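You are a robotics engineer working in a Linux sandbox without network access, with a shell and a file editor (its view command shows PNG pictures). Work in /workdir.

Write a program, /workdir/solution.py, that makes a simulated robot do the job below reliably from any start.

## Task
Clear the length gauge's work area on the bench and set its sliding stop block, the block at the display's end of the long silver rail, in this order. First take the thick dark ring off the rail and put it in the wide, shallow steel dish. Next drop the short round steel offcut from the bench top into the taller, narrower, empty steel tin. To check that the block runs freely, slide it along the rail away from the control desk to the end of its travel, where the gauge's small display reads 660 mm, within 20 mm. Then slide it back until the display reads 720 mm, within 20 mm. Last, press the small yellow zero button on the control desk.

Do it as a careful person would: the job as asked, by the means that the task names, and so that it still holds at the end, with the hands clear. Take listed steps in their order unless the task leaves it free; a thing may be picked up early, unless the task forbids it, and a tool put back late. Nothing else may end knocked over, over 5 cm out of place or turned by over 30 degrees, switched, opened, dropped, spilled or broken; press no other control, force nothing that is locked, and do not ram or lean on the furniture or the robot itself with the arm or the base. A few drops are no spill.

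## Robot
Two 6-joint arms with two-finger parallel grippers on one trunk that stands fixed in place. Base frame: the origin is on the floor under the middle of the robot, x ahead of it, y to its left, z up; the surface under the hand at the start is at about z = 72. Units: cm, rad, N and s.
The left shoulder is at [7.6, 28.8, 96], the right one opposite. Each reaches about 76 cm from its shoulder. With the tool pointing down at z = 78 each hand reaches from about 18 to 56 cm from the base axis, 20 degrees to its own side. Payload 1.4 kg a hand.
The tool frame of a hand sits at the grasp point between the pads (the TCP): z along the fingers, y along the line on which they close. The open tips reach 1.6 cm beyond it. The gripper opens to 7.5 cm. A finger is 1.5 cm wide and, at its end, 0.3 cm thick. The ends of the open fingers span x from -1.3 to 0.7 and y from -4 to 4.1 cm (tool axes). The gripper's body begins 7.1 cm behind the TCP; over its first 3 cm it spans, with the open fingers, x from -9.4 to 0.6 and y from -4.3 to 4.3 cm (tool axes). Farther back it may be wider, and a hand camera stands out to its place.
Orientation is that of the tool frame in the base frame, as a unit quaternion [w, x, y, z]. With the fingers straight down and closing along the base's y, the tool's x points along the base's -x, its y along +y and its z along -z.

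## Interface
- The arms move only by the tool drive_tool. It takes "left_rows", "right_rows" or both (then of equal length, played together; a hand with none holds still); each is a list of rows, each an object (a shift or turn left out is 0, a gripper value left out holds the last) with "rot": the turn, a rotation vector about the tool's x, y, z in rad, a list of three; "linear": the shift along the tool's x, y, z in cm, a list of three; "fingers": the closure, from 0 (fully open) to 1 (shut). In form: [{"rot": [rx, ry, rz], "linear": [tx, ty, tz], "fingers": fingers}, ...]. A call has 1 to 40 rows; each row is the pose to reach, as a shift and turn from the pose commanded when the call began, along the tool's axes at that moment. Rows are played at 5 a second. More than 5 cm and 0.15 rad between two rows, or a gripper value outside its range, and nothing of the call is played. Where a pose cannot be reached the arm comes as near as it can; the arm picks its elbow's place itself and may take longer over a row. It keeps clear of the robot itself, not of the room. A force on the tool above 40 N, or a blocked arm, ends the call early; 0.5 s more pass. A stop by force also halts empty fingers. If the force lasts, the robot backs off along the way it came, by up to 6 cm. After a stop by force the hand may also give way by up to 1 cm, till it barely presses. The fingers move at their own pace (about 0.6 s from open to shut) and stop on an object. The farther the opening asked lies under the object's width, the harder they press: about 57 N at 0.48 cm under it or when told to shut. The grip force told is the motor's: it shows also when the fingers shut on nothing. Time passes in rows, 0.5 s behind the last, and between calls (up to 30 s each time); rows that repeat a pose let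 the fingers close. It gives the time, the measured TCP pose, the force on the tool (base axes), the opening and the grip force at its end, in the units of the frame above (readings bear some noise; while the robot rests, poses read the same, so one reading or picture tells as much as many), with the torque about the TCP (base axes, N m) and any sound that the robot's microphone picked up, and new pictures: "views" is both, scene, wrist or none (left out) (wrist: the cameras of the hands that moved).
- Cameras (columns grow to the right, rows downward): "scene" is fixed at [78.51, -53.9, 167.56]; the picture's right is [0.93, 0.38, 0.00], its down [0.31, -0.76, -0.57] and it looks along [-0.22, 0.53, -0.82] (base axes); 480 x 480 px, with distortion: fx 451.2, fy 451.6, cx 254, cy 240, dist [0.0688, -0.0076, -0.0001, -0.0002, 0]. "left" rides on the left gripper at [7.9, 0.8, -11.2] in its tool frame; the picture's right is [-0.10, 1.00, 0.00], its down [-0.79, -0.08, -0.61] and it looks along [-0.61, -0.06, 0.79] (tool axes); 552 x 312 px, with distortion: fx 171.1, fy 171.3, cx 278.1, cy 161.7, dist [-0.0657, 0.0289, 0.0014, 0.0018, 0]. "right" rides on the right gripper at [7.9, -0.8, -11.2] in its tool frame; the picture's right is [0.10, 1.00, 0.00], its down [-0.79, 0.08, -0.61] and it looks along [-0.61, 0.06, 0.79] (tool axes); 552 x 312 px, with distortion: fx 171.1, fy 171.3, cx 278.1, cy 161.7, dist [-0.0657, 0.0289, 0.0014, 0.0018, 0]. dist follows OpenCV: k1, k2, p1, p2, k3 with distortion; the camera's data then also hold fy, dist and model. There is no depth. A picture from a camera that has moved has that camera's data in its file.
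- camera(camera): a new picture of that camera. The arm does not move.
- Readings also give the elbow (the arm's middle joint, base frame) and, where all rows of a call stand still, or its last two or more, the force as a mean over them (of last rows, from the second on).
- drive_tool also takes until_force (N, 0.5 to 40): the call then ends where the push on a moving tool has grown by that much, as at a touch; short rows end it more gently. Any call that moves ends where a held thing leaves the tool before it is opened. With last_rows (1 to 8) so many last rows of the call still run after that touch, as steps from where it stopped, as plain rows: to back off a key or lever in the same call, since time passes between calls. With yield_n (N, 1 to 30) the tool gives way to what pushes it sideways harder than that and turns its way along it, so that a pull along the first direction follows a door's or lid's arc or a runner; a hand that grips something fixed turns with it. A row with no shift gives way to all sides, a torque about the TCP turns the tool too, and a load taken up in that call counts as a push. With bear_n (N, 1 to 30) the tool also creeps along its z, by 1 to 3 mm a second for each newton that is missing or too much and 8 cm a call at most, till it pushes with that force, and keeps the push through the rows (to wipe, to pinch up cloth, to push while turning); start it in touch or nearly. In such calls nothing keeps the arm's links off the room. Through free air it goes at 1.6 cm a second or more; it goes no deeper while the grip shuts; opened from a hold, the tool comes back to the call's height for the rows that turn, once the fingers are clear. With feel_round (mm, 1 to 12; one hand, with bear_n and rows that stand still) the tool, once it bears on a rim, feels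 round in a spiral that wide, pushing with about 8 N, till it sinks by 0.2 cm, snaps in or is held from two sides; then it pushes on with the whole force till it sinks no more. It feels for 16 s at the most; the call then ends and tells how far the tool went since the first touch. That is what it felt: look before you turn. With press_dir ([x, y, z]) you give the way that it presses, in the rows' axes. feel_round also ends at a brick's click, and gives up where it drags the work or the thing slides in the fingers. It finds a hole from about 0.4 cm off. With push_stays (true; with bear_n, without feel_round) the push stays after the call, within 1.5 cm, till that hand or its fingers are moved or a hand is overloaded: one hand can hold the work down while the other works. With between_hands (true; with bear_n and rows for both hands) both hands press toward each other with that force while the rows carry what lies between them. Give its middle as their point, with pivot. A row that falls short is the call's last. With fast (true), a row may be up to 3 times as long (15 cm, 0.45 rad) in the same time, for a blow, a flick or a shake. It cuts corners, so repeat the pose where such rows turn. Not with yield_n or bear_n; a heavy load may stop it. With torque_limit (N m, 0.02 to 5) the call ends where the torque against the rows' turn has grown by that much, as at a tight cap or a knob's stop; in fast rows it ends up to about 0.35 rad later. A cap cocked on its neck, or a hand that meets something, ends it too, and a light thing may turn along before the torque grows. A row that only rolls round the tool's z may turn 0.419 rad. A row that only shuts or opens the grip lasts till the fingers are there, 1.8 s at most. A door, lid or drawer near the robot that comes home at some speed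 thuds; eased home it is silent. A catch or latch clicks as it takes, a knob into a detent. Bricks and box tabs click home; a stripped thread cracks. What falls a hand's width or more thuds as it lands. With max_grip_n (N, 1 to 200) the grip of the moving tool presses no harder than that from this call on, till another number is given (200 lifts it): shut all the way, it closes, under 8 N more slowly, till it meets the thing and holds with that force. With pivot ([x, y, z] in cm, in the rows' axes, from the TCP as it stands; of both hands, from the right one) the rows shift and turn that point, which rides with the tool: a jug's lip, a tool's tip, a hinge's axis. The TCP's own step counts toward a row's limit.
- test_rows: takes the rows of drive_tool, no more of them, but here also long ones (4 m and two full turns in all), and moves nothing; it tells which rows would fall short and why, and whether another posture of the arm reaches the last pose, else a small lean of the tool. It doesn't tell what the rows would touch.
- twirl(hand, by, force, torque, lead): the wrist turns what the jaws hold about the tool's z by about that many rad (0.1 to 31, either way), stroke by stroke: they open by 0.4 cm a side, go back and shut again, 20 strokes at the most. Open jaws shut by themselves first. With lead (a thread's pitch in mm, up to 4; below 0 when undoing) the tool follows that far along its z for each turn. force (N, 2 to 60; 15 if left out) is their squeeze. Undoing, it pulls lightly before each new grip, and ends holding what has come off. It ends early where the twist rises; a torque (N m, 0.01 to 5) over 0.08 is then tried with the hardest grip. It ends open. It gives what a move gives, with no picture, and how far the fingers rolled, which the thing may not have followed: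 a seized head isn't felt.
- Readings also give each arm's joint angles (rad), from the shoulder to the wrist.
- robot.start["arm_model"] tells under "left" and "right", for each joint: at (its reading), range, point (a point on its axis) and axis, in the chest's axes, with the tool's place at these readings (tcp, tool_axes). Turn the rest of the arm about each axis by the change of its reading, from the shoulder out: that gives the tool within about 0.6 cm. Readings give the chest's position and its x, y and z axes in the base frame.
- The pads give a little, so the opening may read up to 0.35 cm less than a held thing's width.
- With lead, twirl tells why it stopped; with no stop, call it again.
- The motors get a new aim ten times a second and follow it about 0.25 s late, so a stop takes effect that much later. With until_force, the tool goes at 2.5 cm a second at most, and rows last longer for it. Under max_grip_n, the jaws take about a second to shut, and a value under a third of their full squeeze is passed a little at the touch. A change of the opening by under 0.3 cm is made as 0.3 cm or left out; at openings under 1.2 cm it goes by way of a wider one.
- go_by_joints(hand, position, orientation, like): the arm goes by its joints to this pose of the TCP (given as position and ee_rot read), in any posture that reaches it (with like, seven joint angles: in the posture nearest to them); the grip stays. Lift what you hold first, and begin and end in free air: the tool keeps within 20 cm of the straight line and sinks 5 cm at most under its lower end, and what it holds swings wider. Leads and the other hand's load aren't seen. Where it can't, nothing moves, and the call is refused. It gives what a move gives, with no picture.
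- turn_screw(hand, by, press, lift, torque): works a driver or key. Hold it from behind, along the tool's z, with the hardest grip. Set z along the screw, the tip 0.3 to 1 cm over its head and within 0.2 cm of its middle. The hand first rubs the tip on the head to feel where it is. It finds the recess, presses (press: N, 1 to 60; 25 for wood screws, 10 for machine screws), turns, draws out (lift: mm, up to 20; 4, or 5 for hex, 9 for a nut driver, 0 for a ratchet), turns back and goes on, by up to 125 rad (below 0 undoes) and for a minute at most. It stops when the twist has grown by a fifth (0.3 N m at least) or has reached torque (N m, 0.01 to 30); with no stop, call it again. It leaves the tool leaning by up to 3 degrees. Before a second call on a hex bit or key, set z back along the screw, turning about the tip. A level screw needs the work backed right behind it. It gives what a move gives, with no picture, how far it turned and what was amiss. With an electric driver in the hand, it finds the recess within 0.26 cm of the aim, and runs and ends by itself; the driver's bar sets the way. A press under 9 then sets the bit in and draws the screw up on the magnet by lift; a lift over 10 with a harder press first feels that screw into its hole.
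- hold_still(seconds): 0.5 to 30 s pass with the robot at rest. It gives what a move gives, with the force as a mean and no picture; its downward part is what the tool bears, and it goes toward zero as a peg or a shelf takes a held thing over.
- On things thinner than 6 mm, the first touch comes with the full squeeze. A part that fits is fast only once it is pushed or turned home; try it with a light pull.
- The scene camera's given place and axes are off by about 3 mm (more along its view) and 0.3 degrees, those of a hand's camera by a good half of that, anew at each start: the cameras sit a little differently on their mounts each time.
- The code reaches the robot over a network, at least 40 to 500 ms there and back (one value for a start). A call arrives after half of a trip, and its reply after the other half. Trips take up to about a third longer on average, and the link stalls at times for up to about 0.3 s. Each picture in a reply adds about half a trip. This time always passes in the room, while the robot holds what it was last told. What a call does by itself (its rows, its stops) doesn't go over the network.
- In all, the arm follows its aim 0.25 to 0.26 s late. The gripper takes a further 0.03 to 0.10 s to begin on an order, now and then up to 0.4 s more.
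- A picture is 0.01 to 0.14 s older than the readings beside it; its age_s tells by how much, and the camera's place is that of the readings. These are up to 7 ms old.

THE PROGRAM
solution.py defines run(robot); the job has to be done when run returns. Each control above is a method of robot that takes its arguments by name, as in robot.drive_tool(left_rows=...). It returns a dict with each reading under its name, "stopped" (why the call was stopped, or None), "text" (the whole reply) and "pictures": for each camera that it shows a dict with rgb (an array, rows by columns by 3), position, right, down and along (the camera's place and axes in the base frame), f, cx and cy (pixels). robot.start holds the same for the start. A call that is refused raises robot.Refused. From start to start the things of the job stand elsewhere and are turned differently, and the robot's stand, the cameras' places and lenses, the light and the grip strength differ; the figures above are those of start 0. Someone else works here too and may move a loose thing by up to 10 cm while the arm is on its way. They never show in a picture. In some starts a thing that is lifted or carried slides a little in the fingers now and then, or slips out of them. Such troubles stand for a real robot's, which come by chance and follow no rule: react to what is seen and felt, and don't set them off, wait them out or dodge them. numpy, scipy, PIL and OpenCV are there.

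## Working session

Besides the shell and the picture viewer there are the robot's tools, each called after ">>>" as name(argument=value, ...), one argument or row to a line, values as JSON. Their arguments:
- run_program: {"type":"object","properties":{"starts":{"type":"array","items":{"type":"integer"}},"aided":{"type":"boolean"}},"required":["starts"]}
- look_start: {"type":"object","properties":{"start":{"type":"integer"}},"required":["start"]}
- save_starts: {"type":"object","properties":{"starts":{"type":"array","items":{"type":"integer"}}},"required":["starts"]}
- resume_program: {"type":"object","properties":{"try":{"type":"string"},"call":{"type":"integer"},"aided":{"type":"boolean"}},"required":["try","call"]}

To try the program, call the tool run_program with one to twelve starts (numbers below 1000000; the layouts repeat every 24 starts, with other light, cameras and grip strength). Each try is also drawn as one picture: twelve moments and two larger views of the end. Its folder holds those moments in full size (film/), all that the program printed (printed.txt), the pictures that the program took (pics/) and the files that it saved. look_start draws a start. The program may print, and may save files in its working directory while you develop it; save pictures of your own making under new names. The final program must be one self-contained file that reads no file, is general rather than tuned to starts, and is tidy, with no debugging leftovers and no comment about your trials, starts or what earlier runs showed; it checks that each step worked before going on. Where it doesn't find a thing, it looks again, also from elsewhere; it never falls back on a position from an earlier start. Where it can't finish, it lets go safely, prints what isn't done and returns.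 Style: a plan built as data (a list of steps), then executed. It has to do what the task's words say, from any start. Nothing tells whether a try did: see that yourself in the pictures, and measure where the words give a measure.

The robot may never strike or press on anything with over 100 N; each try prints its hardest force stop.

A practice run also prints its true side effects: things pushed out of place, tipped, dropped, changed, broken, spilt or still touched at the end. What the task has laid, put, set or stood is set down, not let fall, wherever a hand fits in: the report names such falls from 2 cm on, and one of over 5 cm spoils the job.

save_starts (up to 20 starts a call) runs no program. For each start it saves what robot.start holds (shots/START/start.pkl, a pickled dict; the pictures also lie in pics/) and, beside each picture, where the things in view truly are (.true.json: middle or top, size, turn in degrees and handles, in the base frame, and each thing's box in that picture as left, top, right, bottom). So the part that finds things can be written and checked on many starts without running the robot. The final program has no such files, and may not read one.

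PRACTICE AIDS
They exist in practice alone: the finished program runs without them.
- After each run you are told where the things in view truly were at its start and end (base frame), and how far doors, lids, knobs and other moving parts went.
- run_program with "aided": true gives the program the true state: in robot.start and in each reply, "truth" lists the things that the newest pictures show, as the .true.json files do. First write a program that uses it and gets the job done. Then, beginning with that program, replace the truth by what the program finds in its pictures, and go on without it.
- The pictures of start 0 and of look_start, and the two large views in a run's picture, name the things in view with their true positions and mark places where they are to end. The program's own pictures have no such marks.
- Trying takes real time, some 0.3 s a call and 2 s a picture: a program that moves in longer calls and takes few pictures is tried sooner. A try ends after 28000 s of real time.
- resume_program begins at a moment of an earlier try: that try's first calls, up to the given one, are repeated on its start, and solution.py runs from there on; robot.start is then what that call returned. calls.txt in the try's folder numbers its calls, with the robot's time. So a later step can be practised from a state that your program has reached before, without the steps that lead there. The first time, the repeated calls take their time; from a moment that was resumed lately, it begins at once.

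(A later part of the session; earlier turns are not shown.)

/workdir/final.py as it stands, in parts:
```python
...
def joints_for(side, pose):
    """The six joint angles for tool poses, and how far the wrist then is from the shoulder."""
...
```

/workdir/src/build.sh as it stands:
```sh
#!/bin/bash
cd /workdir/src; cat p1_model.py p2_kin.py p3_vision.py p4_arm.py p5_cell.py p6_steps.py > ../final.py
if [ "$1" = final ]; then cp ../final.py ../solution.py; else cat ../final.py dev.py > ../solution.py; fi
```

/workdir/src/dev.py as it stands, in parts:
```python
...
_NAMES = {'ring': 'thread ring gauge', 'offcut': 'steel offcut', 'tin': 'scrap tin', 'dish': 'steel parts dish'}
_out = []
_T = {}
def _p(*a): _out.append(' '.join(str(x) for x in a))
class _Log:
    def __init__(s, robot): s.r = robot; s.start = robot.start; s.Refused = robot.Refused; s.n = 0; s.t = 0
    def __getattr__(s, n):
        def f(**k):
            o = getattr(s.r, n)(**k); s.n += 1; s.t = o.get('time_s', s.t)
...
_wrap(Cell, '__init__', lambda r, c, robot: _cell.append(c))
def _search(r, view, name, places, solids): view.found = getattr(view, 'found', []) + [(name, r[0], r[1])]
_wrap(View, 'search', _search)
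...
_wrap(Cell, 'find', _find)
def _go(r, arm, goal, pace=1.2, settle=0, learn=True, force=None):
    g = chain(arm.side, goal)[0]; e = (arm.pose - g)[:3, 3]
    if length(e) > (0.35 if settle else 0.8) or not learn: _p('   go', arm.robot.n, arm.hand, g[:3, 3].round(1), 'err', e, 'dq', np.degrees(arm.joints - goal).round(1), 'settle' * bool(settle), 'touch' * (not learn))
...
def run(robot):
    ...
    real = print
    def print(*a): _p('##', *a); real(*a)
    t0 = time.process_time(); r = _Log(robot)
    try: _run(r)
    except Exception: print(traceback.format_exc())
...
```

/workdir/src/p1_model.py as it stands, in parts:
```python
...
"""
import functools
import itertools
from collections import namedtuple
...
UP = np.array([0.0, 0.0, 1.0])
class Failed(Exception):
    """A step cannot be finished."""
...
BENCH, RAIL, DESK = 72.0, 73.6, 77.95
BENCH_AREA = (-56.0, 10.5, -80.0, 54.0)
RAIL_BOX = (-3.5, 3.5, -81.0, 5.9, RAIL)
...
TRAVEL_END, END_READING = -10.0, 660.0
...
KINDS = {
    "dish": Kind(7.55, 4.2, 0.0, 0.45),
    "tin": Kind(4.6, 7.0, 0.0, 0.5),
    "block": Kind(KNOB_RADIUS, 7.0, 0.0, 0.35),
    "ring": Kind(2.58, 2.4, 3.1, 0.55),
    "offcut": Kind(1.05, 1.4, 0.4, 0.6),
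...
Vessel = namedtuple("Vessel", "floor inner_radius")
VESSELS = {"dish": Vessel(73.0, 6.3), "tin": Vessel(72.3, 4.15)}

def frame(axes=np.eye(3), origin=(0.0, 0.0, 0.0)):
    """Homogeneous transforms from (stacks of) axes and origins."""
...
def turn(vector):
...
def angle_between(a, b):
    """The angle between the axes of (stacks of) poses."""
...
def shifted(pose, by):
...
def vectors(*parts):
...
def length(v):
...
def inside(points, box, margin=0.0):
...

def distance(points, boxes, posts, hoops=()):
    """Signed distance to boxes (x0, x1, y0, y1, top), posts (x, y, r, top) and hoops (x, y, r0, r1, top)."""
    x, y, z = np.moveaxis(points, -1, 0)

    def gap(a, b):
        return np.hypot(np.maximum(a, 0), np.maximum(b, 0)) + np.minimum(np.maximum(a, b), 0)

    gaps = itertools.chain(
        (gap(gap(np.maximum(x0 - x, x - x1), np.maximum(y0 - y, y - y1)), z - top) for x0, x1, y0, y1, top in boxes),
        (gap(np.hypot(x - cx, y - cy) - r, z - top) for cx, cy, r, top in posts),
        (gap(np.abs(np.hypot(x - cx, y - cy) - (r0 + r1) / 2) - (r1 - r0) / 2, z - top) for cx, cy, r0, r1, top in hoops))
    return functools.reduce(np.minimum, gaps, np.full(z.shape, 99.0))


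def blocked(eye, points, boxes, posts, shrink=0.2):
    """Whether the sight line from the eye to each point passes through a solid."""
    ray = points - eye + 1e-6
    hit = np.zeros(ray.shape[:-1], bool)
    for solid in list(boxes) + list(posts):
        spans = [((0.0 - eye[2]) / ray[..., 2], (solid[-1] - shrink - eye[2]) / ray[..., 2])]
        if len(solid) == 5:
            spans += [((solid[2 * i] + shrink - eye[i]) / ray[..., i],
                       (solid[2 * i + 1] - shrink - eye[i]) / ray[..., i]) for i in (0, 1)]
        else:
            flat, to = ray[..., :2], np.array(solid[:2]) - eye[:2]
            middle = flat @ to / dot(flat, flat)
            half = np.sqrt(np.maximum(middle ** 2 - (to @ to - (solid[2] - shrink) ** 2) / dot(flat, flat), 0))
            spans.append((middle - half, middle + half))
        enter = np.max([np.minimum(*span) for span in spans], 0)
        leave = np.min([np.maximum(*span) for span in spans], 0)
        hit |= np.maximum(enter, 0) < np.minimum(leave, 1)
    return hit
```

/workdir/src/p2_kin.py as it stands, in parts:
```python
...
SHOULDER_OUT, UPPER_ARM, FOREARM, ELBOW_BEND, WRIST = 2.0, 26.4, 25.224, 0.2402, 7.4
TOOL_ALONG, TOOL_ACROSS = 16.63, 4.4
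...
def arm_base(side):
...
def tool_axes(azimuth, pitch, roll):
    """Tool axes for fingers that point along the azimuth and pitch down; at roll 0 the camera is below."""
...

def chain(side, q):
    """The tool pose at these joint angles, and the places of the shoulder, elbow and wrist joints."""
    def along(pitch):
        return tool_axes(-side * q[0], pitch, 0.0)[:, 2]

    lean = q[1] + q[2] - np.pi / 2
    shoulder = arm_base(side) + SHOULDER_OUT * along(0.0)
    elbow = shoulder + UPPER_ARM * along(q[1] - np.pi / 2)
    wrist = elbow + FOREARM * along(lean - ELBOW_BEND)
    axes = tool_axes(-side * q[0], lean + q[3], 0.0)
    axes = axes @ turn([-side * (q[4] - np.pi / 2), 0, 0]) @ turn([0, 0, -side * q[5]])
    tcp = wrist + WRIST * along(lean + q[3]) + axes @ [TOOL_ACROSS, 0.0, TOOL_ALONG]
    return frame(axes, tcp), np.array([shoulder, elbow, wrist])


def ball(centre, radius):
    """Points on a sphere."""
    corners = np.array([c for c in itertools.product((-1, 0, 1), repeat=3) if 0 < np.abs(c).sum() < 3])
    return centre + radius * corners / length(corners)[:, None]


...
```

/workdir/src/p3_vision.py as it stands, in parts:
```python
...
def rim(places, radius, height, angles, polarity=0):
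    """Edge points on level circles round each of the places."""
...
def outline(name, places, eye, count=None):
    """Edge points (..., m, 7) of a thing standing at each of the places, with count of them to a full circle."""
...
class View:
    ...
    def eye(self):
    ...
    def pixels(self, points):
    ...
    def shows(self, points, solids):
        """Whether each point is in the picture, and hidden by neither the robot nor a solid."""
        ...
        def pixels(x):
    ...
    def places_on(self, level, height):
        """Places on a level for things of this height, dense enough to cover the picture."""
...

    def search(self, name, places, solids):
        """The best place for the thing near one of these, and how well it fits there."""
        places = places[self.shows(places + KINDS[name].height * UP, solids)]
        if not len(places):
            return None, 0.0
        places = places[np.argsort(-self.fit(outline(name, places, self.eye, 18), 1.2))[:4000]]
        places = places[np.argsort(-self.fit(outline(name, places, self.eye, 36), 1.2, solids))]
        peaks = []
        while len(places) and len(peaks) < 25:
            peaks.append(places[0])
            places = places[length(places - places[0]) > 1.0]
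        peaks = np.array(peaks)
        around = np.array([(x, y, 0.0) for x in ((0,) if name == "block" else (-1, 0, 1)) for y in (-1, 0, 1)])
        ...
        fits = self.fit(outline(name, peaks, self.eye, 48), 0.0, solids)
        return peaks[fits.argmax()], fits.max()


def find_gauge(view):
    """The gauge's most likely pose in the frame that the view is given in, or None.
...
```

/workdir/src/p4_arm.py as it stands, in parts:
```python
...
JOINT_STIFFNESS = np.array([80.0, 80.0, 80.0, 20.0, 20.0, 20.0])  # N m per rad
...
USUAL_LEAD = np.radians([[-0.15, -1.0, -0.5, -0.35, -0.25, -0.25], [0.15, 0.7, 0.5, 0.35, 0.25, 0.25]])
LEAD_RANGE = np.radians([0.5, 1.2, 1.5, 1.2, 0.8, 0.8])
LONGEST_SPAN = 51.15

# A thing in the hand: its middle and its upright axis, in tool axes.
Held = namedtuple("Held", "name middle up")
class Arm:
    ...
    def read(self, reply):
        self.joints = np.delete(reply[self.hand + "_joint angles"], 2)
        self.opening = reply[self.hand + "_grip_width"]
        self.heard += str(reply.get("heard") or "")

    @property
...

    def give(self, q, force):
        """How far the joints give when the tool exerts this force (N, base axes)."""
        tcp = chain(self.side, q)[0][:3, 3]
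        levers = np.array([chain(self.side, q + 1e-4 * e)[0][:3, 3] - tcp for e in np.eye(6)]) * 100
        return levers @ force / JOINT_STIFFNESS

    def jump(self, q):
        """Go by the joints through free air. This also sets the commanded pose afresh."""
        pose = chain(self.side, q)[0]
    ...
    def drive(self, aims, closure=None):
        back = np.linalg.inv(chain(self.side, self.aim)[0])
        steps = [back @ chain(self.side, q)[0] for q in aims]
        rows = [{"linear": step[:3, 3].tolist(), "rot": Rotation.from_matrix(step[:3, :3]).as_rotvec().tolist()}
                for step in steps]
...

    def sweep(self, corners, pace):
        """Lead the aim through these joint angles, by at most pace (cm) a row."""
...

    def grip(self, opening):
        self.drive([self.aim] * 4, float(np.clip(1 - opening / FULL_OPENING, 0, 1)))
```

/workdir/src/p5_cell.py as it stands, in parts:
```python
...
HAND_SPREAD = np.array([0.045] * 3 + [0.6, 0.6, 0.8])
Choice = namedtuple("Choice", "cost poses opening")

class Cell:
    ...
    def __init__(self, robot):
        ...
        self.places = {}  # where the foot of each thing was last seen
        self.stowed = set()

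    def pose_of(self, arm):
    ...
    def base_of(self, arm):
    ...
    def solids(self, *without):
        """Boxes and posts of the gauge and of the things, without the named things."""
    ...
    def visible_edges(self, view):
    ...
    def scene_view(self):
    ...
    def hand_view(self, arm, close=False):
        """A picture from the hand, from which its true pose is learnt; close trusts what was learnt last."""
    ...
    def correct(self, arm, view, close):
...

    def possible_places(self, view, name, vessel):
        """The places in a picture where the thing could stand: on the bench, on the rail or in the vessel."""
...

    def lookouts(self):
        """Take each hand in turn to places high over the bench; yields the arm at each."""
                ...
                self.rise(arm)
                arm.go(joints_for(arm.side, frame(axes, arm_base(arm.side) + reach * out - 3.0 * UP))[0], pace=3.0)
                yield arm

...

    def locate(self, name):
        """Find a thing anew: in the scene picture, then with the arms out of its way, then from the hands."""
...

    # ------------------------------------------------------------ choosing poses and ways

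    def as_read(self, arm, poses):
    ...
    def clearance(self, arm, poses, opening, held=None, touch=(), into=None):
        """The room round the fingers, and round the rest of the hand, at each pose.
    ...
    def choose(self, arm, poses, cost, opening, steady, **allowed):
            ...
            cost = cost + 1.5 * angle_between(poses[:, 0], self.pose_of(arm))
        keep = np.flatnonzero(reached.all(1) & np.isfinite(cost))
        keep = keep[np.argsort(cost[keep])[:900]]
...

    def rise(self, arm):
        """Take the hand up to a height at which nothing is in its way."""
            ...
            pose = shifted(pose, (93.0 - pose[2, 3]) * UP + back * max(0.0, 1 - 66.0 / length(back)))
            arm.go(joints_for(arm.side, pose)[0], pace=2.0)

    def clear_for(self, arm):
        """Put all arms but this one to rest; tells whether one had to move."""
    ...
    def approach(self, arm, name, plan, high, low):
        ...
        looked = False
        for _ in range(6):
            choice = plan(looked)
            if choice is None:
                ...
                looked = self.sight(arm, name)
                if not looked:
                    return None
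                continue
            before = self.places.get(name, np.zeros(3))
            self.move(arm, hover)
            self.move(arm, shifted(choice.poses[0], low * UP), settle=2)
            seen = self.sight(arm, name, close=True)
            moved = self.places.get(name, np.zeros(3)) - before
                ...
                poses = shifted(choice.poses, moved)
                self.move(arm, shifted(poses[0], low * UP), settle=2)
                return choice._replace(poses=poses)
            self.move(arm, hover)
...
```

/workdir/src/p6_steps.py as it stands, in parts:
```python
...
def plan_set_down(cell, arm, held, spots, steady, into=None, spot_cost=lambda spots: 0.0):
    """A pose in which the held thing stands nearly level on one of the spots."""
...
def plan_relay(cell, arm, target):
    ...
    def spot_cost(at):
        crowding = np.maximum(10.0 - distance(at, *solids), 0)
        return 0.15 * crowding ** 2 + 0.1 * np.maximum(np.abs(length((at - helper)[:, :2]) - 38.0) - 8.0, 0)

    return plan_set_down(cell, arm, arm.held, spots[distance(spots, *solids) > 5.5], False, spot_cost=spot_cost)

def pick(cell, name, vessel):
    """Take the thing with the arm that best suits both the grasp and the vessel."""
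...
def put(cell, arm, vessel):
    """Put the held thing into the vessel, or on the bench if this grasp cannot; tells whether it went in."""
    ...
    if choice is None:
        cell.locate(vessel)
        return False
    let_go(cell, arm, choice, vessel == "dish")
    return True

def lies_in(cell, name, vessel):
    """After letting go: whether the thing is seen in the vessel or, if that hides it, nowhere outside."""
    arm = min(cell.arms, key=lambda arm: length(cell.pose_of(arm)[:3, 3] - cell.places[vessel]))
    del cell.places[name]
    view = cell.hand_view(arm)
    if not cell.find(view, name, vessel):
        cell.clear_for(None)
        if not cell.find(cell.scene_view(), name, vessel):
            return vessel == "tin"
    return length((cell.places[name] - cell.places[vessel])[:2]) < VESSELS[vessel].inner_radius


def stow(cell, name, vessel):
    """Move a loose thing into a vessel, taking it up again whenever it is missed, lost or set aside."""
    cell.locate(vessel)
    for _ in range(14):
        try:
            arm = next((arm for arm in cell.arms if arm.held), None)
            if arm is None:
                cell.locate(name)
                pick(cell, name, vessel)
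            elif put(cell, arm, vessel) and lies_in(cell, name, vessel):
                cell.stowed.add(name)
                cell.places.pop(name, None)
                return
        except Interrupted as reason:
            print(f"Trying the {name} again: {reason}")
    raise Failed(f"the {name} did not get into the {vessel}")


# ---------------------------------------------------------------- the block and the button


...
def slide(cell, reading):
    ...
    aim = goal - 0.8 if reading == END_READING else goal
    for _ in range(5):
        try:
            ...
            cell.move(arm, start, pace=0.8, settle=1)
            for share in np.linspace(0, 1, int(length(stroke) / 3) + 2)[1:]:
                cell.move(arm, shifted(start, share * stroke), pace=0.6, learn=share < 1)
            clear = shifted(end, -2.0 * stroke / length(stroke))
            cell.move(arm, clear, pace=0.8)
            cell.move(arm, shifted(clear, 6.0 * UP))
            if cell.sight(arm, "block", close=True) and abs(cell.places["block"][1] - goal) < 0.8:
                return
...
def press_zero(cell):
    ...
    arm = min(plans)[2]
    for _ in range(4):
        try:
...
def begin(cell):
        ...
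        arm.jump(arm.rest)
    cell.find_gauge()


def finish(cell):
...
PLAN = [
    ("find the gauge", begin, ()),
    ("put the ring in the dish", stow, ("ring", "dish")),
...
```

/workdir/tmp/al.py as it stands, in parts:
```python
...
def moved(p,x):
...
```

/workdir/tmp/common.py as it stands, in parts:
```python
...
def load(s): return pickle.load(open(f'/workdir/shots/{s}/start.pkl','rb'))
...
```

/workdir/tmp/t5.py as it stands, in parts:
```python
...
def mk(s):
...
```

```bash
cd /workdir; cat > tmp/t6.py <<'E'
import sys,json
sys.path.insert(0,'/workdir/tmp')
from t5 import *
c=mk(0);arm=c.arms[0]
del c.places['ring'],c.places['offcut']
print(c.places)
def pic(n):
    p=json.load(open(f'/workdir/runs/006_start0/pics/{n}.json'));p['rgb']=cv2.imread(f'/workdir/runs/006_start0/pics/{n}.png')[:,:,::-1].copy();return p
p0=c.robot.start['pictures']['left']
cam=lambda p:frame(np.stack([p['right'],p['down'],p['along']],1),p['position'])
mount=np.linalg.inv(arm.pose)@cam(p0)
ims=[]
for n,close in (('076_left',False),('079_left',True),('083_left',False),('089_left',True)):
    p=pic(n);arm.joints=joints_for(1,cam(p)@np.linalg.inv(mount))[0];arm.opening=2.0;arm.held=Held('offcut',np.array([0,0,.8]),UP)
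    c.picture=lambda cam:p
    t=time.process_time()
    v=c.hand_view(arm,close);t1=time.process_time()
    pl=c.possible_places(v,'tin',None);pl=pl[length((pl-c.places['tin'])[:,:2])<13];t2=time.process_time()
    r=v.search('tin',pl,c.solids('tin'));t3=time.process_time()
    print(n,v.quality,r,len(pl),np.degrees(Rotation.from_matrix(arm.error[:3,:3]).as_rotvec()),arm.error[:3,3],t1-t,t2-t1,t3-t2)
    im=v.rgb[:,:,::-1].copy();im[v.free==0,0]=130
    for u,w in v.pixels(c.visible_edges(v)[::2,:3]).round().astype(int):
        if 0<=w<im.shape[0] and 0<=u<im.shape[1]: im[w,u]=(0,0,255)
    ims.append(im)
cv2.imwrite('/workdir/tmp/a.png',np.vstack([np.hstack(ims[:2]),np.hstack(ims[2:])]))
E
python3 tmp/t6.py
```

```text
{'tin': array([-38.7,  -8.4,  72. ]), 'dish': array([-39.8,  16. ,  72. ]), 'block': array([ 0. ,  0. , 73.6])}
076_left 0.5901030705554325 (array([-38.69,  -8.43,  72.  ]), np.float64(0.7098504836508442)) 13147 [-2.96  0.67  1.62] [-1.71 -0.05 -0.4 ] 0.30451333 0.04157579999999994 0.6605486700000001
079_left 0.5741759942825923 (array([-38.73,  -8.38,  72.  ]), np.float64(0.693908457841541)) 18092 [-2.92  0.67  1.86] [-1.68 -0.23 -0.52] 0.23752903000000014 0.04242280999999992 0.6933427200000002
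083_left 0.600773333949973 (array([-38.72,  -8.38,  72.  ]), np.float64(0.7149579603170202)) 14027 [-3.13  0.57  1.86] [-1.64 -0.28 -0.52] 0.22596280999999996 0.039936860000000074 0.6243211799999999
089_left 0.5725795356360401 (array([-38.73,  -8.36,  72.  ]), np.float64(0.7137765883073008)) 18181 [-3.15  0.65  1.9 ] [-1.73 -0.25 -0.51] 0.2385433800000003 0.044281409999999966 0.6560637479999998
```

View /workdir/tmp/a.png

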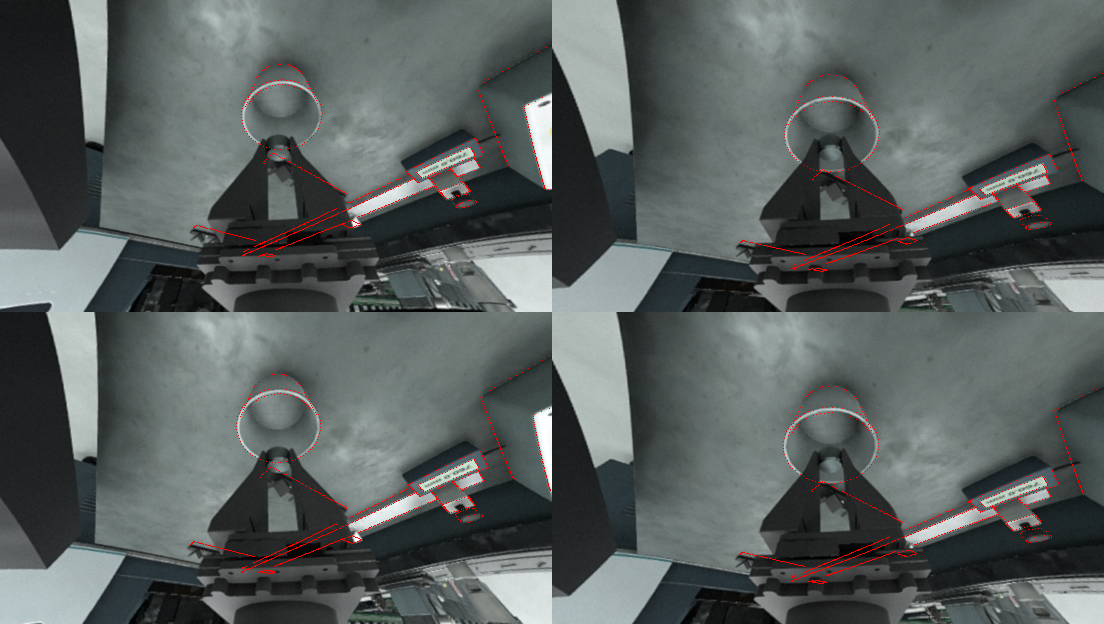

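```bash
cd /workdir; sed -i 's/^mount=.*/arm.read(c.robot.start);mount=np.linalg.inv(arm.pose)@cam(p0)/' tmp/t6.py; python3 tmp/t6.py
```

```text
{'tin': array([-38.7,  -8.4,  72. ]), 'dish': array([-39.8,  16. ,  72. ]), 'block': array([ 0. ,  0. , 73.6])}
076_left 0.7597564370442567 (array([-38.67,  -8.41,  72.  ]), np.float64(0.7273299767212542)) 13109 [-0.79  2.85  1.66] [0.33 1.35 0.47] 0.29151697000000004 0.033531120000000025 0.5896531999999999
079_left 0.7538072238158452 (array([-39.58,  -8.01,  72.  ]), np.float64(0.18464892305951347)) 18166 [-0.93  2.88  1.86] [0.33 1.17 0.4 ] 0.19400616000000004 0.039761120000000094 0.6137307999999999
083_left 0.759478155168493 (array([-38.69,  -8.43,  72.  ]), np.float64(0.7314011397102131)) 13915 [-0.82  2.93  1.92] [0.33 1.15 0.42] 0.2035129200000001 0.03549775000000022 0.59280519
089_left 0.7360167395202906 (array([-39.67,  -7.96,  72.  ]), np.float64(0.1864325544076522)) 18141 [-0.88  2.92  1.91] [0.36 1.22 0.47] 0.19199219000000012 0.03809901999999976 0.6281112480000002
```

View /workdir/tmp/a.png

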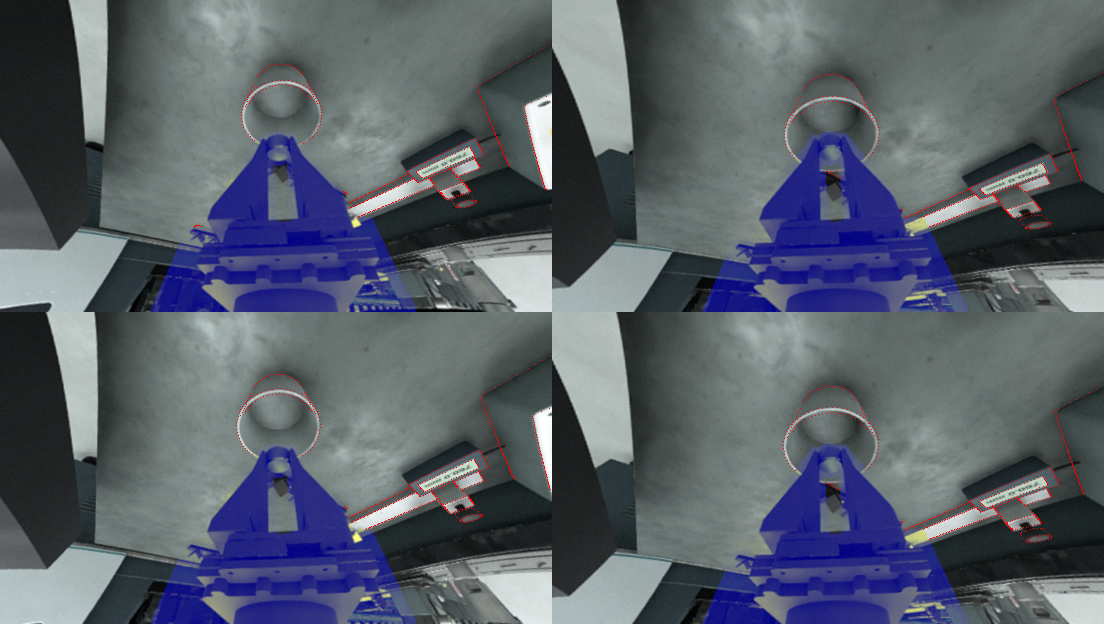

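```bash
cd /workdir/src; python3 - <<'E'
import re
def sub(f,a,b,n=1):
    s=open(f).read(); assert s.count(a)>=1,(f,a); s=s.replace(a,b) if n==0 else s.replace(a,b,n); open(f,'w').write(s)
def between(f,a,b,new):
    s=open(f).read(); i=s.index(a); j=s.index(b,i) if b else len(s); open(f,'w').write(s[:i]+new+s[j:])
# ---- p1
sub('p1_model.py','Vessel(73.0, 6.3)','Vessel(73.4, 6.3)')
between('p1_model.py','def distance(','def blocked(','''def distance(points, boxes, posts, hoops=(), horizon=4.0):
    """Signed distance, up to the horizon, to the nearest solid.

    Boxes are (x0, x1, y0, y1, top), posts (x, y, radius, top) and hoops (x, y, inner radius, outer radius, top).
    """
    x, y, z = np.ascontiguousarray(np.moveaxis(points, -1, 0))
    low, high = ([extreme(a, initial=sign * 1e3) - sign * horizon for a in (x, y, z)]
                 for extreme, sign in ((np.min, 1), (np.max, -1)))

    def matters(x0, x1, y0, y1, top):
        return x1 > low[0] and x0 < high[0] and y1 > low[1] and y0 < high[1] and top > low[2]

    def gap(a, b):
        return np.sqrt(np.maximum(a, 0) ** 2 + np.maximum(b, 0) ** 2) + np.minimum(np.maximum(a, b), 0)

    nearest = np.full(z.shape, horizon)
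    for x0, x1, y0, y1, top in boxes:
        if matters(x0, x1, y0, y1, top):
            beside = gap(np.maximum(x0 - x, x - x1), np.maximum(y0 - y, y - y1))
            nearest = np.minimum(nearest, gap(beside, z - top))
    for cx, cy, inner, outer, top in [(cx, cy, -r, r, top) for cx, cy, r, top in posts] + list(hoops):
        if matters(cx - outer, cx + outer, cy - outer, cy + outer, top):
            out = np.sqrt((x - cx) ** 2 + (y - cy) ** 2)
            nearest = np.minimum(nearest, gap(np.maximum(inner - out, out - outer), z - top))
    return nearest


''')
sub('p1_model.py','import functools\n','')
# ---- p2
between('p2_kin.py','def chain(','def ball(','''def chain(side, q):
    """The tool pose at (each row of) these joint angles, and the places of the shoulder, elbow and wrist."""
    q = np.moveaxis(q, -1, 0)

    def along(pitch):
        return tool_axes(-side * q[0], pitch, 0.0)[..., 2]

    lean = q[1] + q[2] - np.pi / 2
    shoulder = arm_base(side) + SHOULDER_OUT * along(0.0)
    elbow = shoulder + UPPER_ARM * along(q[1] - np.pi / 2)
    wrist = elbow + FOREARM * along(lean - ELBOW_BEND)
    axes = (tool_axes(-side * q[0], lean + q[3], 0.0) @ turn(vectors(-side * (q[4] - np.pi / 2), 0.0, 0.0))
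            @ turn(vectors(0.0, 0.0, -side * q[5])))
    tcp = wrist + WRIST * along(lean + q[3]) + axes @ [TOOL_ACROSS, 0.0, TOOL_ALONG]
    return frame(axes, tcp), np.array([shoulder, elbow, wrist])


''')
# ---- p3
sub('p3_vision.py','''        places = places[self.shows(places + KINDS[name].height * UP, solids)]
''','''        top = rim(places, 0.7 * KINDS[name].radius, KINDS[name].height, np.arange(3) * 2.1)[..., :3]
        places = places[self.shows(top, solids).any(1)]
''')
# ---- p4
sub('p4_arm.py','''        self.opening = reply[self.hand + "_grip_width"]
''','''        self.opening = reply[self.hand + "_grip_width"]
        self.time = reply["time_s"]
''')
between('p4_arm.py','    def give(','    def jump(','''    def give(self, q, force):
        """How far the joints give when the tool exerts this force (N, base axes)."""
        tcps = chain(self.side, q + 1e-4 * np.eye(7, 6))[0][:, :3, 3]
        return 100 * (tcps[:6] - tcps[6]) @ force / JOINT_STIFFNESS

''')
sub('p4_arm.py','''        back = np.linalg.inv(chain(self.side, self.aim)[0])
        steps = [back @ chain(self.side, q)[0] for q in aims]
''','''        steps = np.linalg.inv(chain(self.side, self.aim)[0]) @ chain(self.side, np.array(aims))[0]
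''')
between('p4_arm.py','    def sweep(','    def grip(','''    def sweep(self, corners):
        """Lead the aim through these pairs of joint angles and pace (cm a row), in as few calls as may be."""
        aims = [self.aim]
        for end, pace in corners:
            poses = chain(self.side, np.linspace(aims[-1], end, 9))[0]
            rows = 8 * max(length(np.diff(poses[:, :3, 3], axis=0)).max() / pace,
                           angle_between(poses[1:], poses[:-1]).max() / 0.125)
            aims += list(np.linspace(aims[-1], end, int(rows) + 2)[1:])
        aims = aims[1:] + aims[-1:]
        while aims:
            turns = angle_between(chain(self.side, np.array(aims[:40]))[0], chain(self.side, self.aim)[0])
            count = np.sum(np.maximum.accumulate(turns) < 2.6)
            self.drive(aims[:count])
            aims = aims[count:]

    def go(self, legs, settle=0, learn=True, force=None):
        """Move straight in joint space through pairs of joint angles and pace, then correct up to settle times.

        The tool exerts the force; without one, it bears its load.
        """
        if force is None:
            force = KINDS[self.held.name].weight * UP if self.held else np.zeros(3)
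        for _ in range(settle + 1):
            corners, start = [], self.joints
            for goal, pace in legs:
                way, turning = (goal > start).astype(int), np.abs(goal - start) > 0.002
                self.lead = np.where(turning, self.leads[way, range(6)], self.lead)
                corners += [(q + self.lead + self.give(q, force), pace) for q in (start, goal)]
                start = goal
            self.sweep(corners)
            if learn:
                self.leads[way, range(6)] += turning * (goal - self.joints)
                self.leads = np.clip(self.leads, USUAL_LEAD - LEAD_RANGE, USUAL_LEAD + LEAD_RANGE)
            if length((self.pose - chain(self.side, goal)[0])[:3, 3]) < CLOSE_ENOUGH:
                break
            legs = legs[-1:]

''')
sub('p4_arm.py','LONGEST_SPAN = 51.15\n','LONGEST_SPAN = 51.15\nCLOSE_ENOUGH = 0.25\n')
# ---- p5
sub('p5_cell.py','''Choice = namedtuple''','''PATIENCE = 385.0  # s; no new attempt at anything is begun later than this
Choice = namedtuple''')
sub('p5_cell.py','''        self.stowed = set()
''','''        self.mistaken = []  # names and places of things that a closer look did not confirm

    def attempts(self, count):
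        for attempt in range(count):
            if max(arm.time for arm in self.arms) > PATIENCE:
                raise Failed("the job is taking too long")
            yield attempt
''')
between('p5_cell.py','    def possible_places(','    def lookouts(','''    def possible_places(self, view, name, vessel, within):
        """The places in a picture where the thing could stand: on the bench, on the rail or in the vessel."""
        def on(level):
            places = view.places_on(level, kind.height)
            return places[length((places - self.places[name])[:, :2]) < within] if within else places

        if name == "block":
            return vectors(0.0, np.arange(TRAVEL_END - 1, 1, 0.1), RAIL)
        kind, found = KINDS[name], []
        boxes, posts = self.solids(name, "ring", "offcut")
        for level in (BENCH, RAIL) if name == "ring" else (BENCH,):
            places = on(level)
            places = places[inside(places, BENCH_AREA if level == BENCH else RAIL_BOX)]
            room = distance(places + 0.1 * UP, [box for box in boxes if box[-1] > level], posts, horizon=kind.radius)
            found.append(places[room > 0.8 * kind.radius])
        if vessel in self.places:
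            places = on(VESSELS[vessel].floor)
            room = VESSELS[vessel].inner_radius - kind.radius + 0.5
            found.append(places[length((places - self.places[vessel])[:, :2]) < room])
        places = np.vstack(found)
        return places[np.min([length((places - self.base_of(arm))[:, :2]) for arm in self.arms], 0) < 75]

    def find(self, view, name, vessel=None, within=None):
        """Look for a thing in a picture, within so many cm of its last place; note its place if it is seen."""
        place, fit = view.search(name, self.possible_places(view, name, vessel, within), self.solids(name, vessel),
                                 [place for other, place in self.mistaken if other == name and not within])
        if fit >= KINDS[name].sure:
            self.places[name] = place
        return fit >= KINDS[name].sure

    def follow(self, view, name):
        """Look for a thing where it was, then as far off as it may have been moved."""
        return self.find(view, name, within=1.0) or self.find(view, name, within=13.0)

    def refresh(self):
        """Bring the places of the known things that the scene camera sees up to date; gives their names."""
        view = self.scene_view()
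        return [name for name, place in list(self.places.items())
                if view.shows(outline(name, place, view.eye, 18)[:, :3], self.solids(name)).mean() > 0.7
                and self.follow(view, name)]

    def sight(self, arm, name, close=False):
        """Look at a thing from the hand, to learn where it is from there. Tells whether it is seen."""
        view = self.hand_view(arm, close)
        if name == "button":
            return view.quality > 0.55
        before = self.places[name]
        if not self.follow(view, name):
            return False
        if length(self.places[name] - before) > 0.4:
            self.correct(arm, view, close=True)
            self.find(view, name, within=1.5)
        return True

''')
sub('p3_vision.py','''    def search(self, name, places, solids):
        """The best place for the thing near one of these, and how well it fits there."""''','''    def search(self, name, places, solids, doubted):
        """The best place for the thing near one of these, and how well it fits there. Doubted places count less."""''')
sub('p3_vision.py','''        return peaks[fits.argmax()], fits.max()
''','''        best = np.argmax(fits - sum(0.15 * (length(peaks - place) < 1.5) for place in doubted))
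        return peaks[best], fits[best]
''')
sub('p5_cell.py','''                arm.go(joints_for(arm.side, frame(axes, arm_base(arm.side) + reach * out - 3.0 * UP))[0], pace=3.0)
''','''                arm.go([(joints_for(arm.side, frame(axes, arm_base(arm.side) + reach * out - 3.0 * UP))[0], 3.0)])
''')
between('p5_cell.py','    def locate(','    # ------------------------------------------------------------ choosing','''    def locate(self, *names):
        """Find things in the scene picture: near their last places, else anywhere; failing that, from the hands."""
        seen = self.refresh() if all(name in self.places for name in names) else []
        missing = [name for name in names if name not in seen]
        if not missing:
            return
        self.clear_for(next((arm for arm in self.arms if arm.held), None))
        view = self.scene_view()
        missing = [name for name in missing if not self.find(view, name)]
        lookouts = self.lookouts()
        while missing:
            arm = next(lookouts, None)
            if arm is None:
                raise Failed(f"the {missing[0]} was not found")
            view = self.hand_view(arm)
            missing = [name for name in missing if not self.find(view, name)]

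''')
between('p5_cell.py','''        keep = np.flatnonzero(reached''','''    def rise(''','''        order = np.flatnonzero(reached.all(1) & np.isfinite(cost))
        order, best = order[np.argsort(cost[order])[:900]], None
        while len(order):
            batch, order = order[:60], order[60:]
            near, far = (room.min(1) for room in self.clearance(arm, poses[batch], opening, **allowed))
            total = cost[batch] + 4.0 * np.maximum(1.3 - near, 0) ** 2 + 1.2 * np.maximum(2.8 - far, 0) ** 2
            total[(near < -0.1) | (far < 0.2)] = np.inf
            if total.min() < (best.cost if best else np.inf):
                best = Choice(total.min(), poses[batch[total.argmin()]], opening)
                order = order[cost[order] < best.cost]
        return best

    def move(self, arm, *poses, pace=1.2, **how):
        arm.go([(joints_for(arm.side, self.as_read(arm, pose))[0], pace) for pose in poses], **how)

    def travel(self, arm, goal):
        """Take the hand to these joint angles over whatever is in the way, and no higher than it needs to."""
        def raised(q, level):
            pose = chain(arm.side, q)[0]
            lift, back = max(level - pose[2, 3], 0.0), (arm_base(arm.side) - pose[:3, 3]) * [1, 1, 0]
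            lifted = [shifted(pose, lift * (UP + share * back / length(back))) for share in (0.0, 0.25, 0.6)]
            return joints_for(arm.side, next((p for p in lifted if joints_for(arm.side, p)[1] < 50.8), lifted[-1]))[0]

        def room(start, end):
            poses = np.linalg.inv(self.gauge) @ chain(arm.side, np.linspace(start, end, 25))[0] @ arm.error
            return min(3.5, poses[:, 2, 3].min() - 5.0 - BENCH,
                       *(r.min() for r in self.clearance(arm, poses, arm.opening, held=arm.held)))

        ways = [(raised(arm.joints, level), raised(goal, level)) for level in np.arange(78.0, 102.0, 2.0)]
        start, end = max(ways, key=lambda way: room(*way))
        legs = [(arm.joints, start, 1.8), (start, end, 3.0), (end, goal, 1.5)]
        legs = [(to, pace) for at, to, pace in legs if np.abs(to - at).max() > 0.002]
        if legs:
            arm.go(legs)

''')
sub('p5_cell.py','''            arm.go(joints_for(arm.side, pose)[0], pace=2.0)''','''            arm.go([(joints_for(arm.side, pose)[0], 2.0)])''')
sub('p5_cell.py','''        for _ in range(6):
            choice = plan(looked)''','''        for _ in self.attempts(6):
            choice = plan(looked)''')
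sub('p5_cell.py','''                if not looked:
                    return None
''','''                if not looked:
                    self.mistaken.append((name, self.places.pop(name, None)))
                    return None
''')
sub('p5_cell.py','''            self.move(arm, hover)
            self.move(arm, shifted(choice.poses[0], low * UP), settle=2)
''','''            self.move(arm, hover, shifted(choice.poses[0], low * UP), settle=1)
''')
sub('p5_cell.py','''                self.move(arm, shifted(poses[0], low * UP), settle=2)
''','''                if length((shifted(poses[0], low * UP) - self.pose_of(arm))[:2, 3]) > CLOSE_ENOUGH:
                    self.move(arm, shifted(poses[0], low * UP), settle=1)
''')
# ---- p6
sub('p6_steps.py','distance(at, *solids), 0)','distance(at, *solids, horizon=10.0), 0)')
sub('p6_steps.py','''    return plan_set_down(cell, arm, arm.held, spots[distance(spots, *solids) > 5.5], False, spot_cost=spot_cost)''','''    spots = spots[distance(spots, *solids, horizon=6.0) > 5.5]
    return plan_set_down(cell, arm, arm.held, spots, False, spot_cost=spot_cost)''')
between('p6_steps.py','def lies_in(','# ---------------------------------------------------------------- the block','''def lies_in(cell, name, vessel):
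    """After letting go: whether the thing is seen in the vessel or, if that hides it, nowhere outside."""
    arm = min(cell.arms, key=lambda arm: length(cell.pose_of(arm)[:3, 3] - cell.places[vessel]))
    del cell.places[name]
    view = cell.hand_view(arm)
    cell.places[name] = cell.places[vessel]
    if cell.find(view, name, vessel, within=VESSELS[vessel].inner_radius):
        return True
    del cell.places[name]
    cell.clear_for(None)
    if not cell.find(cell.scene_view(), name, vessel):
        return vessel == "tin"
    return length((cell.places[name] - cell.places[vessel])[:2]) < VESSELS[vessel].inner_radius


def stow(cell, name, vessel):
    """Move a loose thing into a vessel, taking it up again whenever it is missed, lost or set aside."""
    for _ in cell.attempts(16):
        try:
            arm = next((arm for arm in cell.arms if arm.held), None)
            if arm is None:
                cell.locate(vessel, name)
                pick(cell, name, vessel)
            elif put(cell, arm, vessel) and lies_in(cell, name, vessel):
                cell.places.pop(name, None)
                return
        except Interrupted as reason:
            print(f"Trying the {name} again: {reason}")
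    raise Failed(f"the {name} did not get into the {vessel}")


''')
sub('p6_steps.py','for _ in range(5):','for _ in cell.attempts(5):')
sub('p6_steps.py','for _ in range(4):','for _ in cell.attempts(4):')
sub('p6_steps.py','''            for share in np.linspace(0, 1, int(length(stroke) / 3) + 2)[1:]:
                cell.move(arm, shifted(start, share * stroke), pace=0.6, learn=share < 1)
            clear = shifted(end, -2.0 * stroke / length(stroke))
            cell.move(arm, clear, pace=0.8)
            cell.move(arm, shifted(clear, 6.0 * UP))
''','''            for share in np.linspace(0, 1, int(length(stroke) / 4.5) + 2)[1:]:
                cell.move(arm, shifted(start, share * stroke), pace=0.6, learn=share < 1)
            clear = shifted(end, -2.0 * stroke / length(stroke))
            cell.places["block"] = np.array([0.0, goal, RAIL])
            cell.move(arm, clear, shifted(clear, 6.0 * UP))
''')
sub('p6_steps.py','''    cell.find_gauge()
''','''    cell.find_gauge()
    cell.locate(*KINDS)
''')
sub('p6_steps.py','("find the gauge", begin','("find the gauge and the things", begin')
# ---- dev
sub('dev.py','def _search(r, view, name, places, solids)','def _search(r, view, name, places, solids, doubted)')
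sub('dev.py','''def _go(r, arm, goal, pace=1.2, settle=0, learn=True, force=None):
''','''def _go(r, arm, legs, settle=0, learn=True, force=None):
    goal = legs[-1][0]
''')
sub('dev.py',"def _p(*a): _out.append(' '.join(str(x) for x in a))","""def _p(*a):
    _out.append(' '.join(str(x) for x in a))
    if len(_out) % 10 == 0: open('log.txt', 'w').write('\\n'.join(_out) + '\\n')""")
sub('dev.py',"def print(*a): _p('##', *a); real(*a)","""def print(*a):
        _p('##', 't%.0f' % r.t, *a)
        if not a[0].startswith('Done'): real(*a)""")
E
./build.sh; cd ..; python3 tmp/t5.py 0 8
```

```text
0 R c0.7 p40 y0 r0 d50.2 n4.0 f3.1 > R c0.1 p46 y0 r0 d46.0 n1.3 f3.9 | L c0.1 p65 y0 r0 d48.3 n4.0 f4.0 > L c0.0 p66 y0 r0 d35.6 n1.3 f4.0 0.1s
      L c1.2 p30 y-11 r-96 d50.1 n3.6 f2.3 | - | L c1.4 p20 y2 r-89 d50.1 n4.0 f3.0 | R c0.4 p20 y12 r94 d50.1 n3.3 f3.1 | L c0.7 p56 y3 r94 d49.9 n3.6 f4.0 | -
1 R c0.6 p42 y0 r0 d49.5 n4.0 f3.6 > R c0.1 p46 y5 r5 d50.0 n1.3 f3.7 | L c0.0 p70 y0 r0 d49.7 n3.7 f4.0 > L c0.0 p66 y0 r0 d26.8 n1.3 f4.0 0.1s
      L c0.5 p34 y1 r76 d49.8 n4.0 f2.3 | - | L c0.4 p20 y17 r-84 d50.0 n4.0 f2.9 | - | L c0.8 p54 y-3 r86 d50.0 n3.4 f4.0 | -
2 R c0.0 p70 y0 r-0 d43.4 n3.0 f4.0 > R c0.0 p70 y0 r-0 d41.7 n2.1 f4.0 | R c0.0 p70 y0 r0 d30.1 n4.0 f4.0 > R c0.0 p66 y0 r0 d23.4 n1.3 f2.9 0.1s
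      - | R c0.3 p50 y22 r-46 d44.4 n4.0 f2.9 | - | R c0.3 p24 y8 r79 d27.9 n4.0 f4.0 | - | R c1.5 p54 y3 r94 d50.1 n3.7 f2.0
3 R c0.6 p40 y0 r0 d49.8 n4.0 f3.1 > R c1.6 p38 y0 r-0 d49.9 n0.7 f2.4 | L c1.6 p44 y24 r26 d49.8 n1.3 f2.4 > L c0.0 p66 y0 r0 d33.5 n1.3 f4.0 0.1s
4 R c0.7 p40 y0 r-0 d50.1 n4.0 f3.1 > R c1.8 p38 y0 r-0 d50.3 n0.7 f2.4 | L c0.0 p70 y0 r-0 d45.0 n4.0 f3.4 > L c0.0 p66 y0 r0 d34.2 n1.3 f4.0 0.1s
5 R c2.6 p36 y-28 r-31 d49.7 n0.9 f2.5 > R c0.1 p38 y0 r0 d49.7 n1.2 f3.0 | L c0.5 p50 y-9 r-11 d48.9 n2.1 f3.4 > L c0.0 p66 y0 r-0 d38.2 n1.3 f4.0 0.1s
6 R c0.0 p70 y0 r-0 d42.5 n3.6 f4.0 > R c0.0 p70 y0 r0 d45.6 n2.1 f4.0 | R c0.1 p70 y0 r0 d26.4 n1.2 f4.0 > R c0.0 p82 y0 r0 d25.4 n1.2 f4.0 0.1s
      - | R c0.5 p50 y22 r-47 d46.8 n4.0 f2.7 | - | R c0.3 p22 y-28 r-87 d30.2 n4.0 f2.7 | - | R c2.6 p36 y-11 r52 d50.2 n2.8 f2.1
7 R c1.5 p38 y0 r-0 d49.9 n1.1 f2.5 > R c0.2 p46 y0 r-0 d47.1 n1.4 f4.0 | L c0.0 p70 y0 r0 d46.3 n4.0 f4.0 > L c0.0 p66 y0 r-0 d40.7 n1.3 f4.0 0.1s
```

```bash
cd /workdir/src; cat > ../tmp/ed.py <<'E'
def sub(f,a,b,n=1):
    s=open(f).read(); assert s.count(a)>=1,(f,a); s=s.replace(a,b) if n==0 else s.replace(a,b,n); open(f,'w').write(s)
def between(f,a,b,new):
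    s=open(f).read(); i=s.index(a); j=s.index(b,i) if b else len(s); open(f,'w').write(s[:i]+new+s[j:])
E
python3 - <<'E'
exec(open('../tmp/ed.py').read())
between('p5_cell.py','    def locate(','    # ------------------------------------------------------------ choosing','''    def seek(self, *names):
        """Look for things all over the bench: in the scene picture, and failing that from the hands."""
        self.clear_for(next((arm for arm in self.arms if arm.held), None))
        for arm in itertools.chain([None], self.lookouts()):
            view = self.hand_view(arm) if arm else self.scene_view()
            names = [name for name in names if not self.find(view, name)]
            if not names:
                return
        raise Failed(f"the {names[0]} was not found")

    def locate(self, *names):
        """Make sure of the places of these things."""
        seen = self.refresh() if all(name in self.places for name in names) else []
        if not set(names) <= set(seen):
            self.seek(*(name for name in names if name not in seen))

''')
sub('p5_cell.py','''                if not looked:
                    self.mistaken.append((name, self.places.pop(name, None)))
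                    return None
''','''                if not looked and name in KINDS:
                    self.mistaken.append((name, self.places[name]))
                    self.seek(name)
                if not looked:
                    return None
''')
sub('p6_steps.py','''        cell.locate(vessel)
        return False
''','''        return False
''')
sub('p6_steps.py','cell.locate(*KINDS)','cell.seek(*KINDS)')
E
./build.sh
```

```text
(no output)
```

>>> run_program(
  starts=[0],
  aided=true,
)

```text
start 0: the program ran to its end; ended at 4 s after 4 calls; force stops 0; side effects: none; picture: runs/007_start0/film.png
truly, at the start (base frame, cm): thread ring gauge middle [74.0, -33.3, 74.8], turned -16.0 degrees; steel parts dish middle [33.2, 25.0, 74.1], turned 169.0 degrees; steel offcut middle [55.9, 4.6, 72.7], turned 18.0 degrees; scrap tin middle [34.3, 0.6, 75.5], turned 72.0 degrees; gauge jaw middle [73.0, 9.0, 76.1], slid to 0.0 (shut 0.0, open 10.0); yellow zero button middle [71.5, 31.0, 79.1], slid to -0.0 (shut 0.0, open 0.4)
truly, at the end (base frame, cm): thread ring gauge middle [74.0, -33.3, 74.8], turned -16.0 degrees; steel parts dish middle [33.2, 25.0, 74.1], turned 169.0 degrees; steel offcut middle [55.9, 4.6, 72.7], turned 18.0 degrees; scrap tin middle [34.3, 0.6, 75.5], turned 72.0 degrees; gauge jaw middle [73.0, 9.0, 76.1], slid to 0.0 (shut 0.0, open 10.0); yellow zero button middle [71.5, 31.0, 79.1], slid to -0.0 (shut 0.0, open 0.4)
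truly, parts that move: gauge jaw slides from 0 (shut) to 100 (open) mm: 0 at the start, 0 to 0 on the way, 0 at the end; yellow zero button slides from 0 (shut) to 4 (open) mm: -0 at the start, -0 to -0 on the way, -0 at the end
Traceback (most recent call last):
  File "solution.py", line 1271, in run
    try: _run(r)
         ~~~~^^^
  File "solution.py", line 1194, in run
    action(cell, *arguments)
    ~~~~~~^^^^^^^^^^^^^^^^^^
  File "solution.py", line 1169, in begin
    cell.seek(*KINDS)
    ~~~~~~~~~^^^^^^^^
  File "solution.py", line 762, in seek
    names = [name for name in names if not self.find(view, name)]
                                           ~~~~~~~~~^^^^^^^^^^^^
  File "solution.py", line 1229, in new
    r = old(*a, **k); after(r, *a, **k); return r
                      ~~~~~^^^^^^^^^^^^
  File "solution.py", line 1247, in _find
    if 'scene' in view.tag and _out[-1].startswith(' scene ' + view.tag): _out[-1] += f' | {name} {f:.2f} {None if p is None else p[:2].round(1)}'
                               ~~~~^^^^
IndexError: list index out of range

calls 4 sim 3 cpu 1 pics 2
```

```bash
cd /workdir/src; sed -i "s/^_out = \[\]/_out = ['']/" dev.py; ./build.sh
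```

```text
(no output)
```

>>> run_program(
  starts=[0],
  aided=true,
)

```text
start 0: the program ran to its end; ended at 378 s after 224 calls; force stops 0; side effects: none; picture: runs/008_start0/film.png
truly, at the start (base frame, cm): thread ring gauge middle [74.0, -33.3, 74.8], turned -16.0 degrees; steel parts dish middle [33.2, 25.0, 74.1], turned 169.0 degrees; steel offcut middle [55.9, 4.6, 72.7], turned 18.0 degrees; scrap tin middle [34.3, 0.6, 75.5], turned 72.0 degrees; gauge jaw middle [73.0, 9.0, 76.1], slid to 0.0 (shut 0.0, open 10.0); yellow zero button middle [71.5, 31.0, 79.1], slid to -0.0 (shut 0.0, open 0.4)
truly, at the end (base frame, cm): thread ring gauge middle [33.5, 25.6, 74.6], turned 51.0 degrees; steel parts dish middle [33.2, 25.0, 74.1], turned 170.0 degrees; steel offcut middle [34.2, 0.9, 73.1], turned -1.0 degrees; scrap tin middle [34.3, 0.6, 75.5], turned 72.0 degrees; gauge jaw middle [73.0, 3.4, 76.1], slid to 5.61 (shut 0.0, open 10.0); yellow zero button middle [71.5, 31.0, 79.1], slid to -0.0 (shut 0.0, open 0.4)
truly, parts that move: gauge jaw slides from 0 (shut) to 100 (open) mm: 0 at the start, 0 to 92.7 on the way, 56.1 at the end; yellow zero button slides from 0 (shut) to 4 (open) mm: -0 at the start, -0 to -0 on the way, -0 at the end; blue reset button slides from 0 (shut) to 4 (open) mm: -0 at the start, -0 to -0 on the way, -0 at the end; red emergency stop slides from 0 (shut) to 6 (open) mm: 0 at the start, 0 to 0 on the way, 0 at the end; black stop button slides from 0 (shut) to 4 (open) mm: -0 at the start, -0 to -0 on the way, -0 at the end; green start button slides from 0 (shut) to 4 (open) mm: -0 at the start, -0 to -0 on the way, -0 at the end; outfeed switch turns from 0 (shut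) to 60 (open) degrees: 0 at the start, 0 to 0 on the way, 0 at the end; grey jog pusher button slides from 0 (shut) to 4 (open) mm: -0 at the start, -0 to -0 on the way, -0 at the end
Stopped: the block did not get to 720 mm. Not done: slide the block back to 720 mm; press the zero button
calls 224 sim 378 cpu 39 pics 88
```

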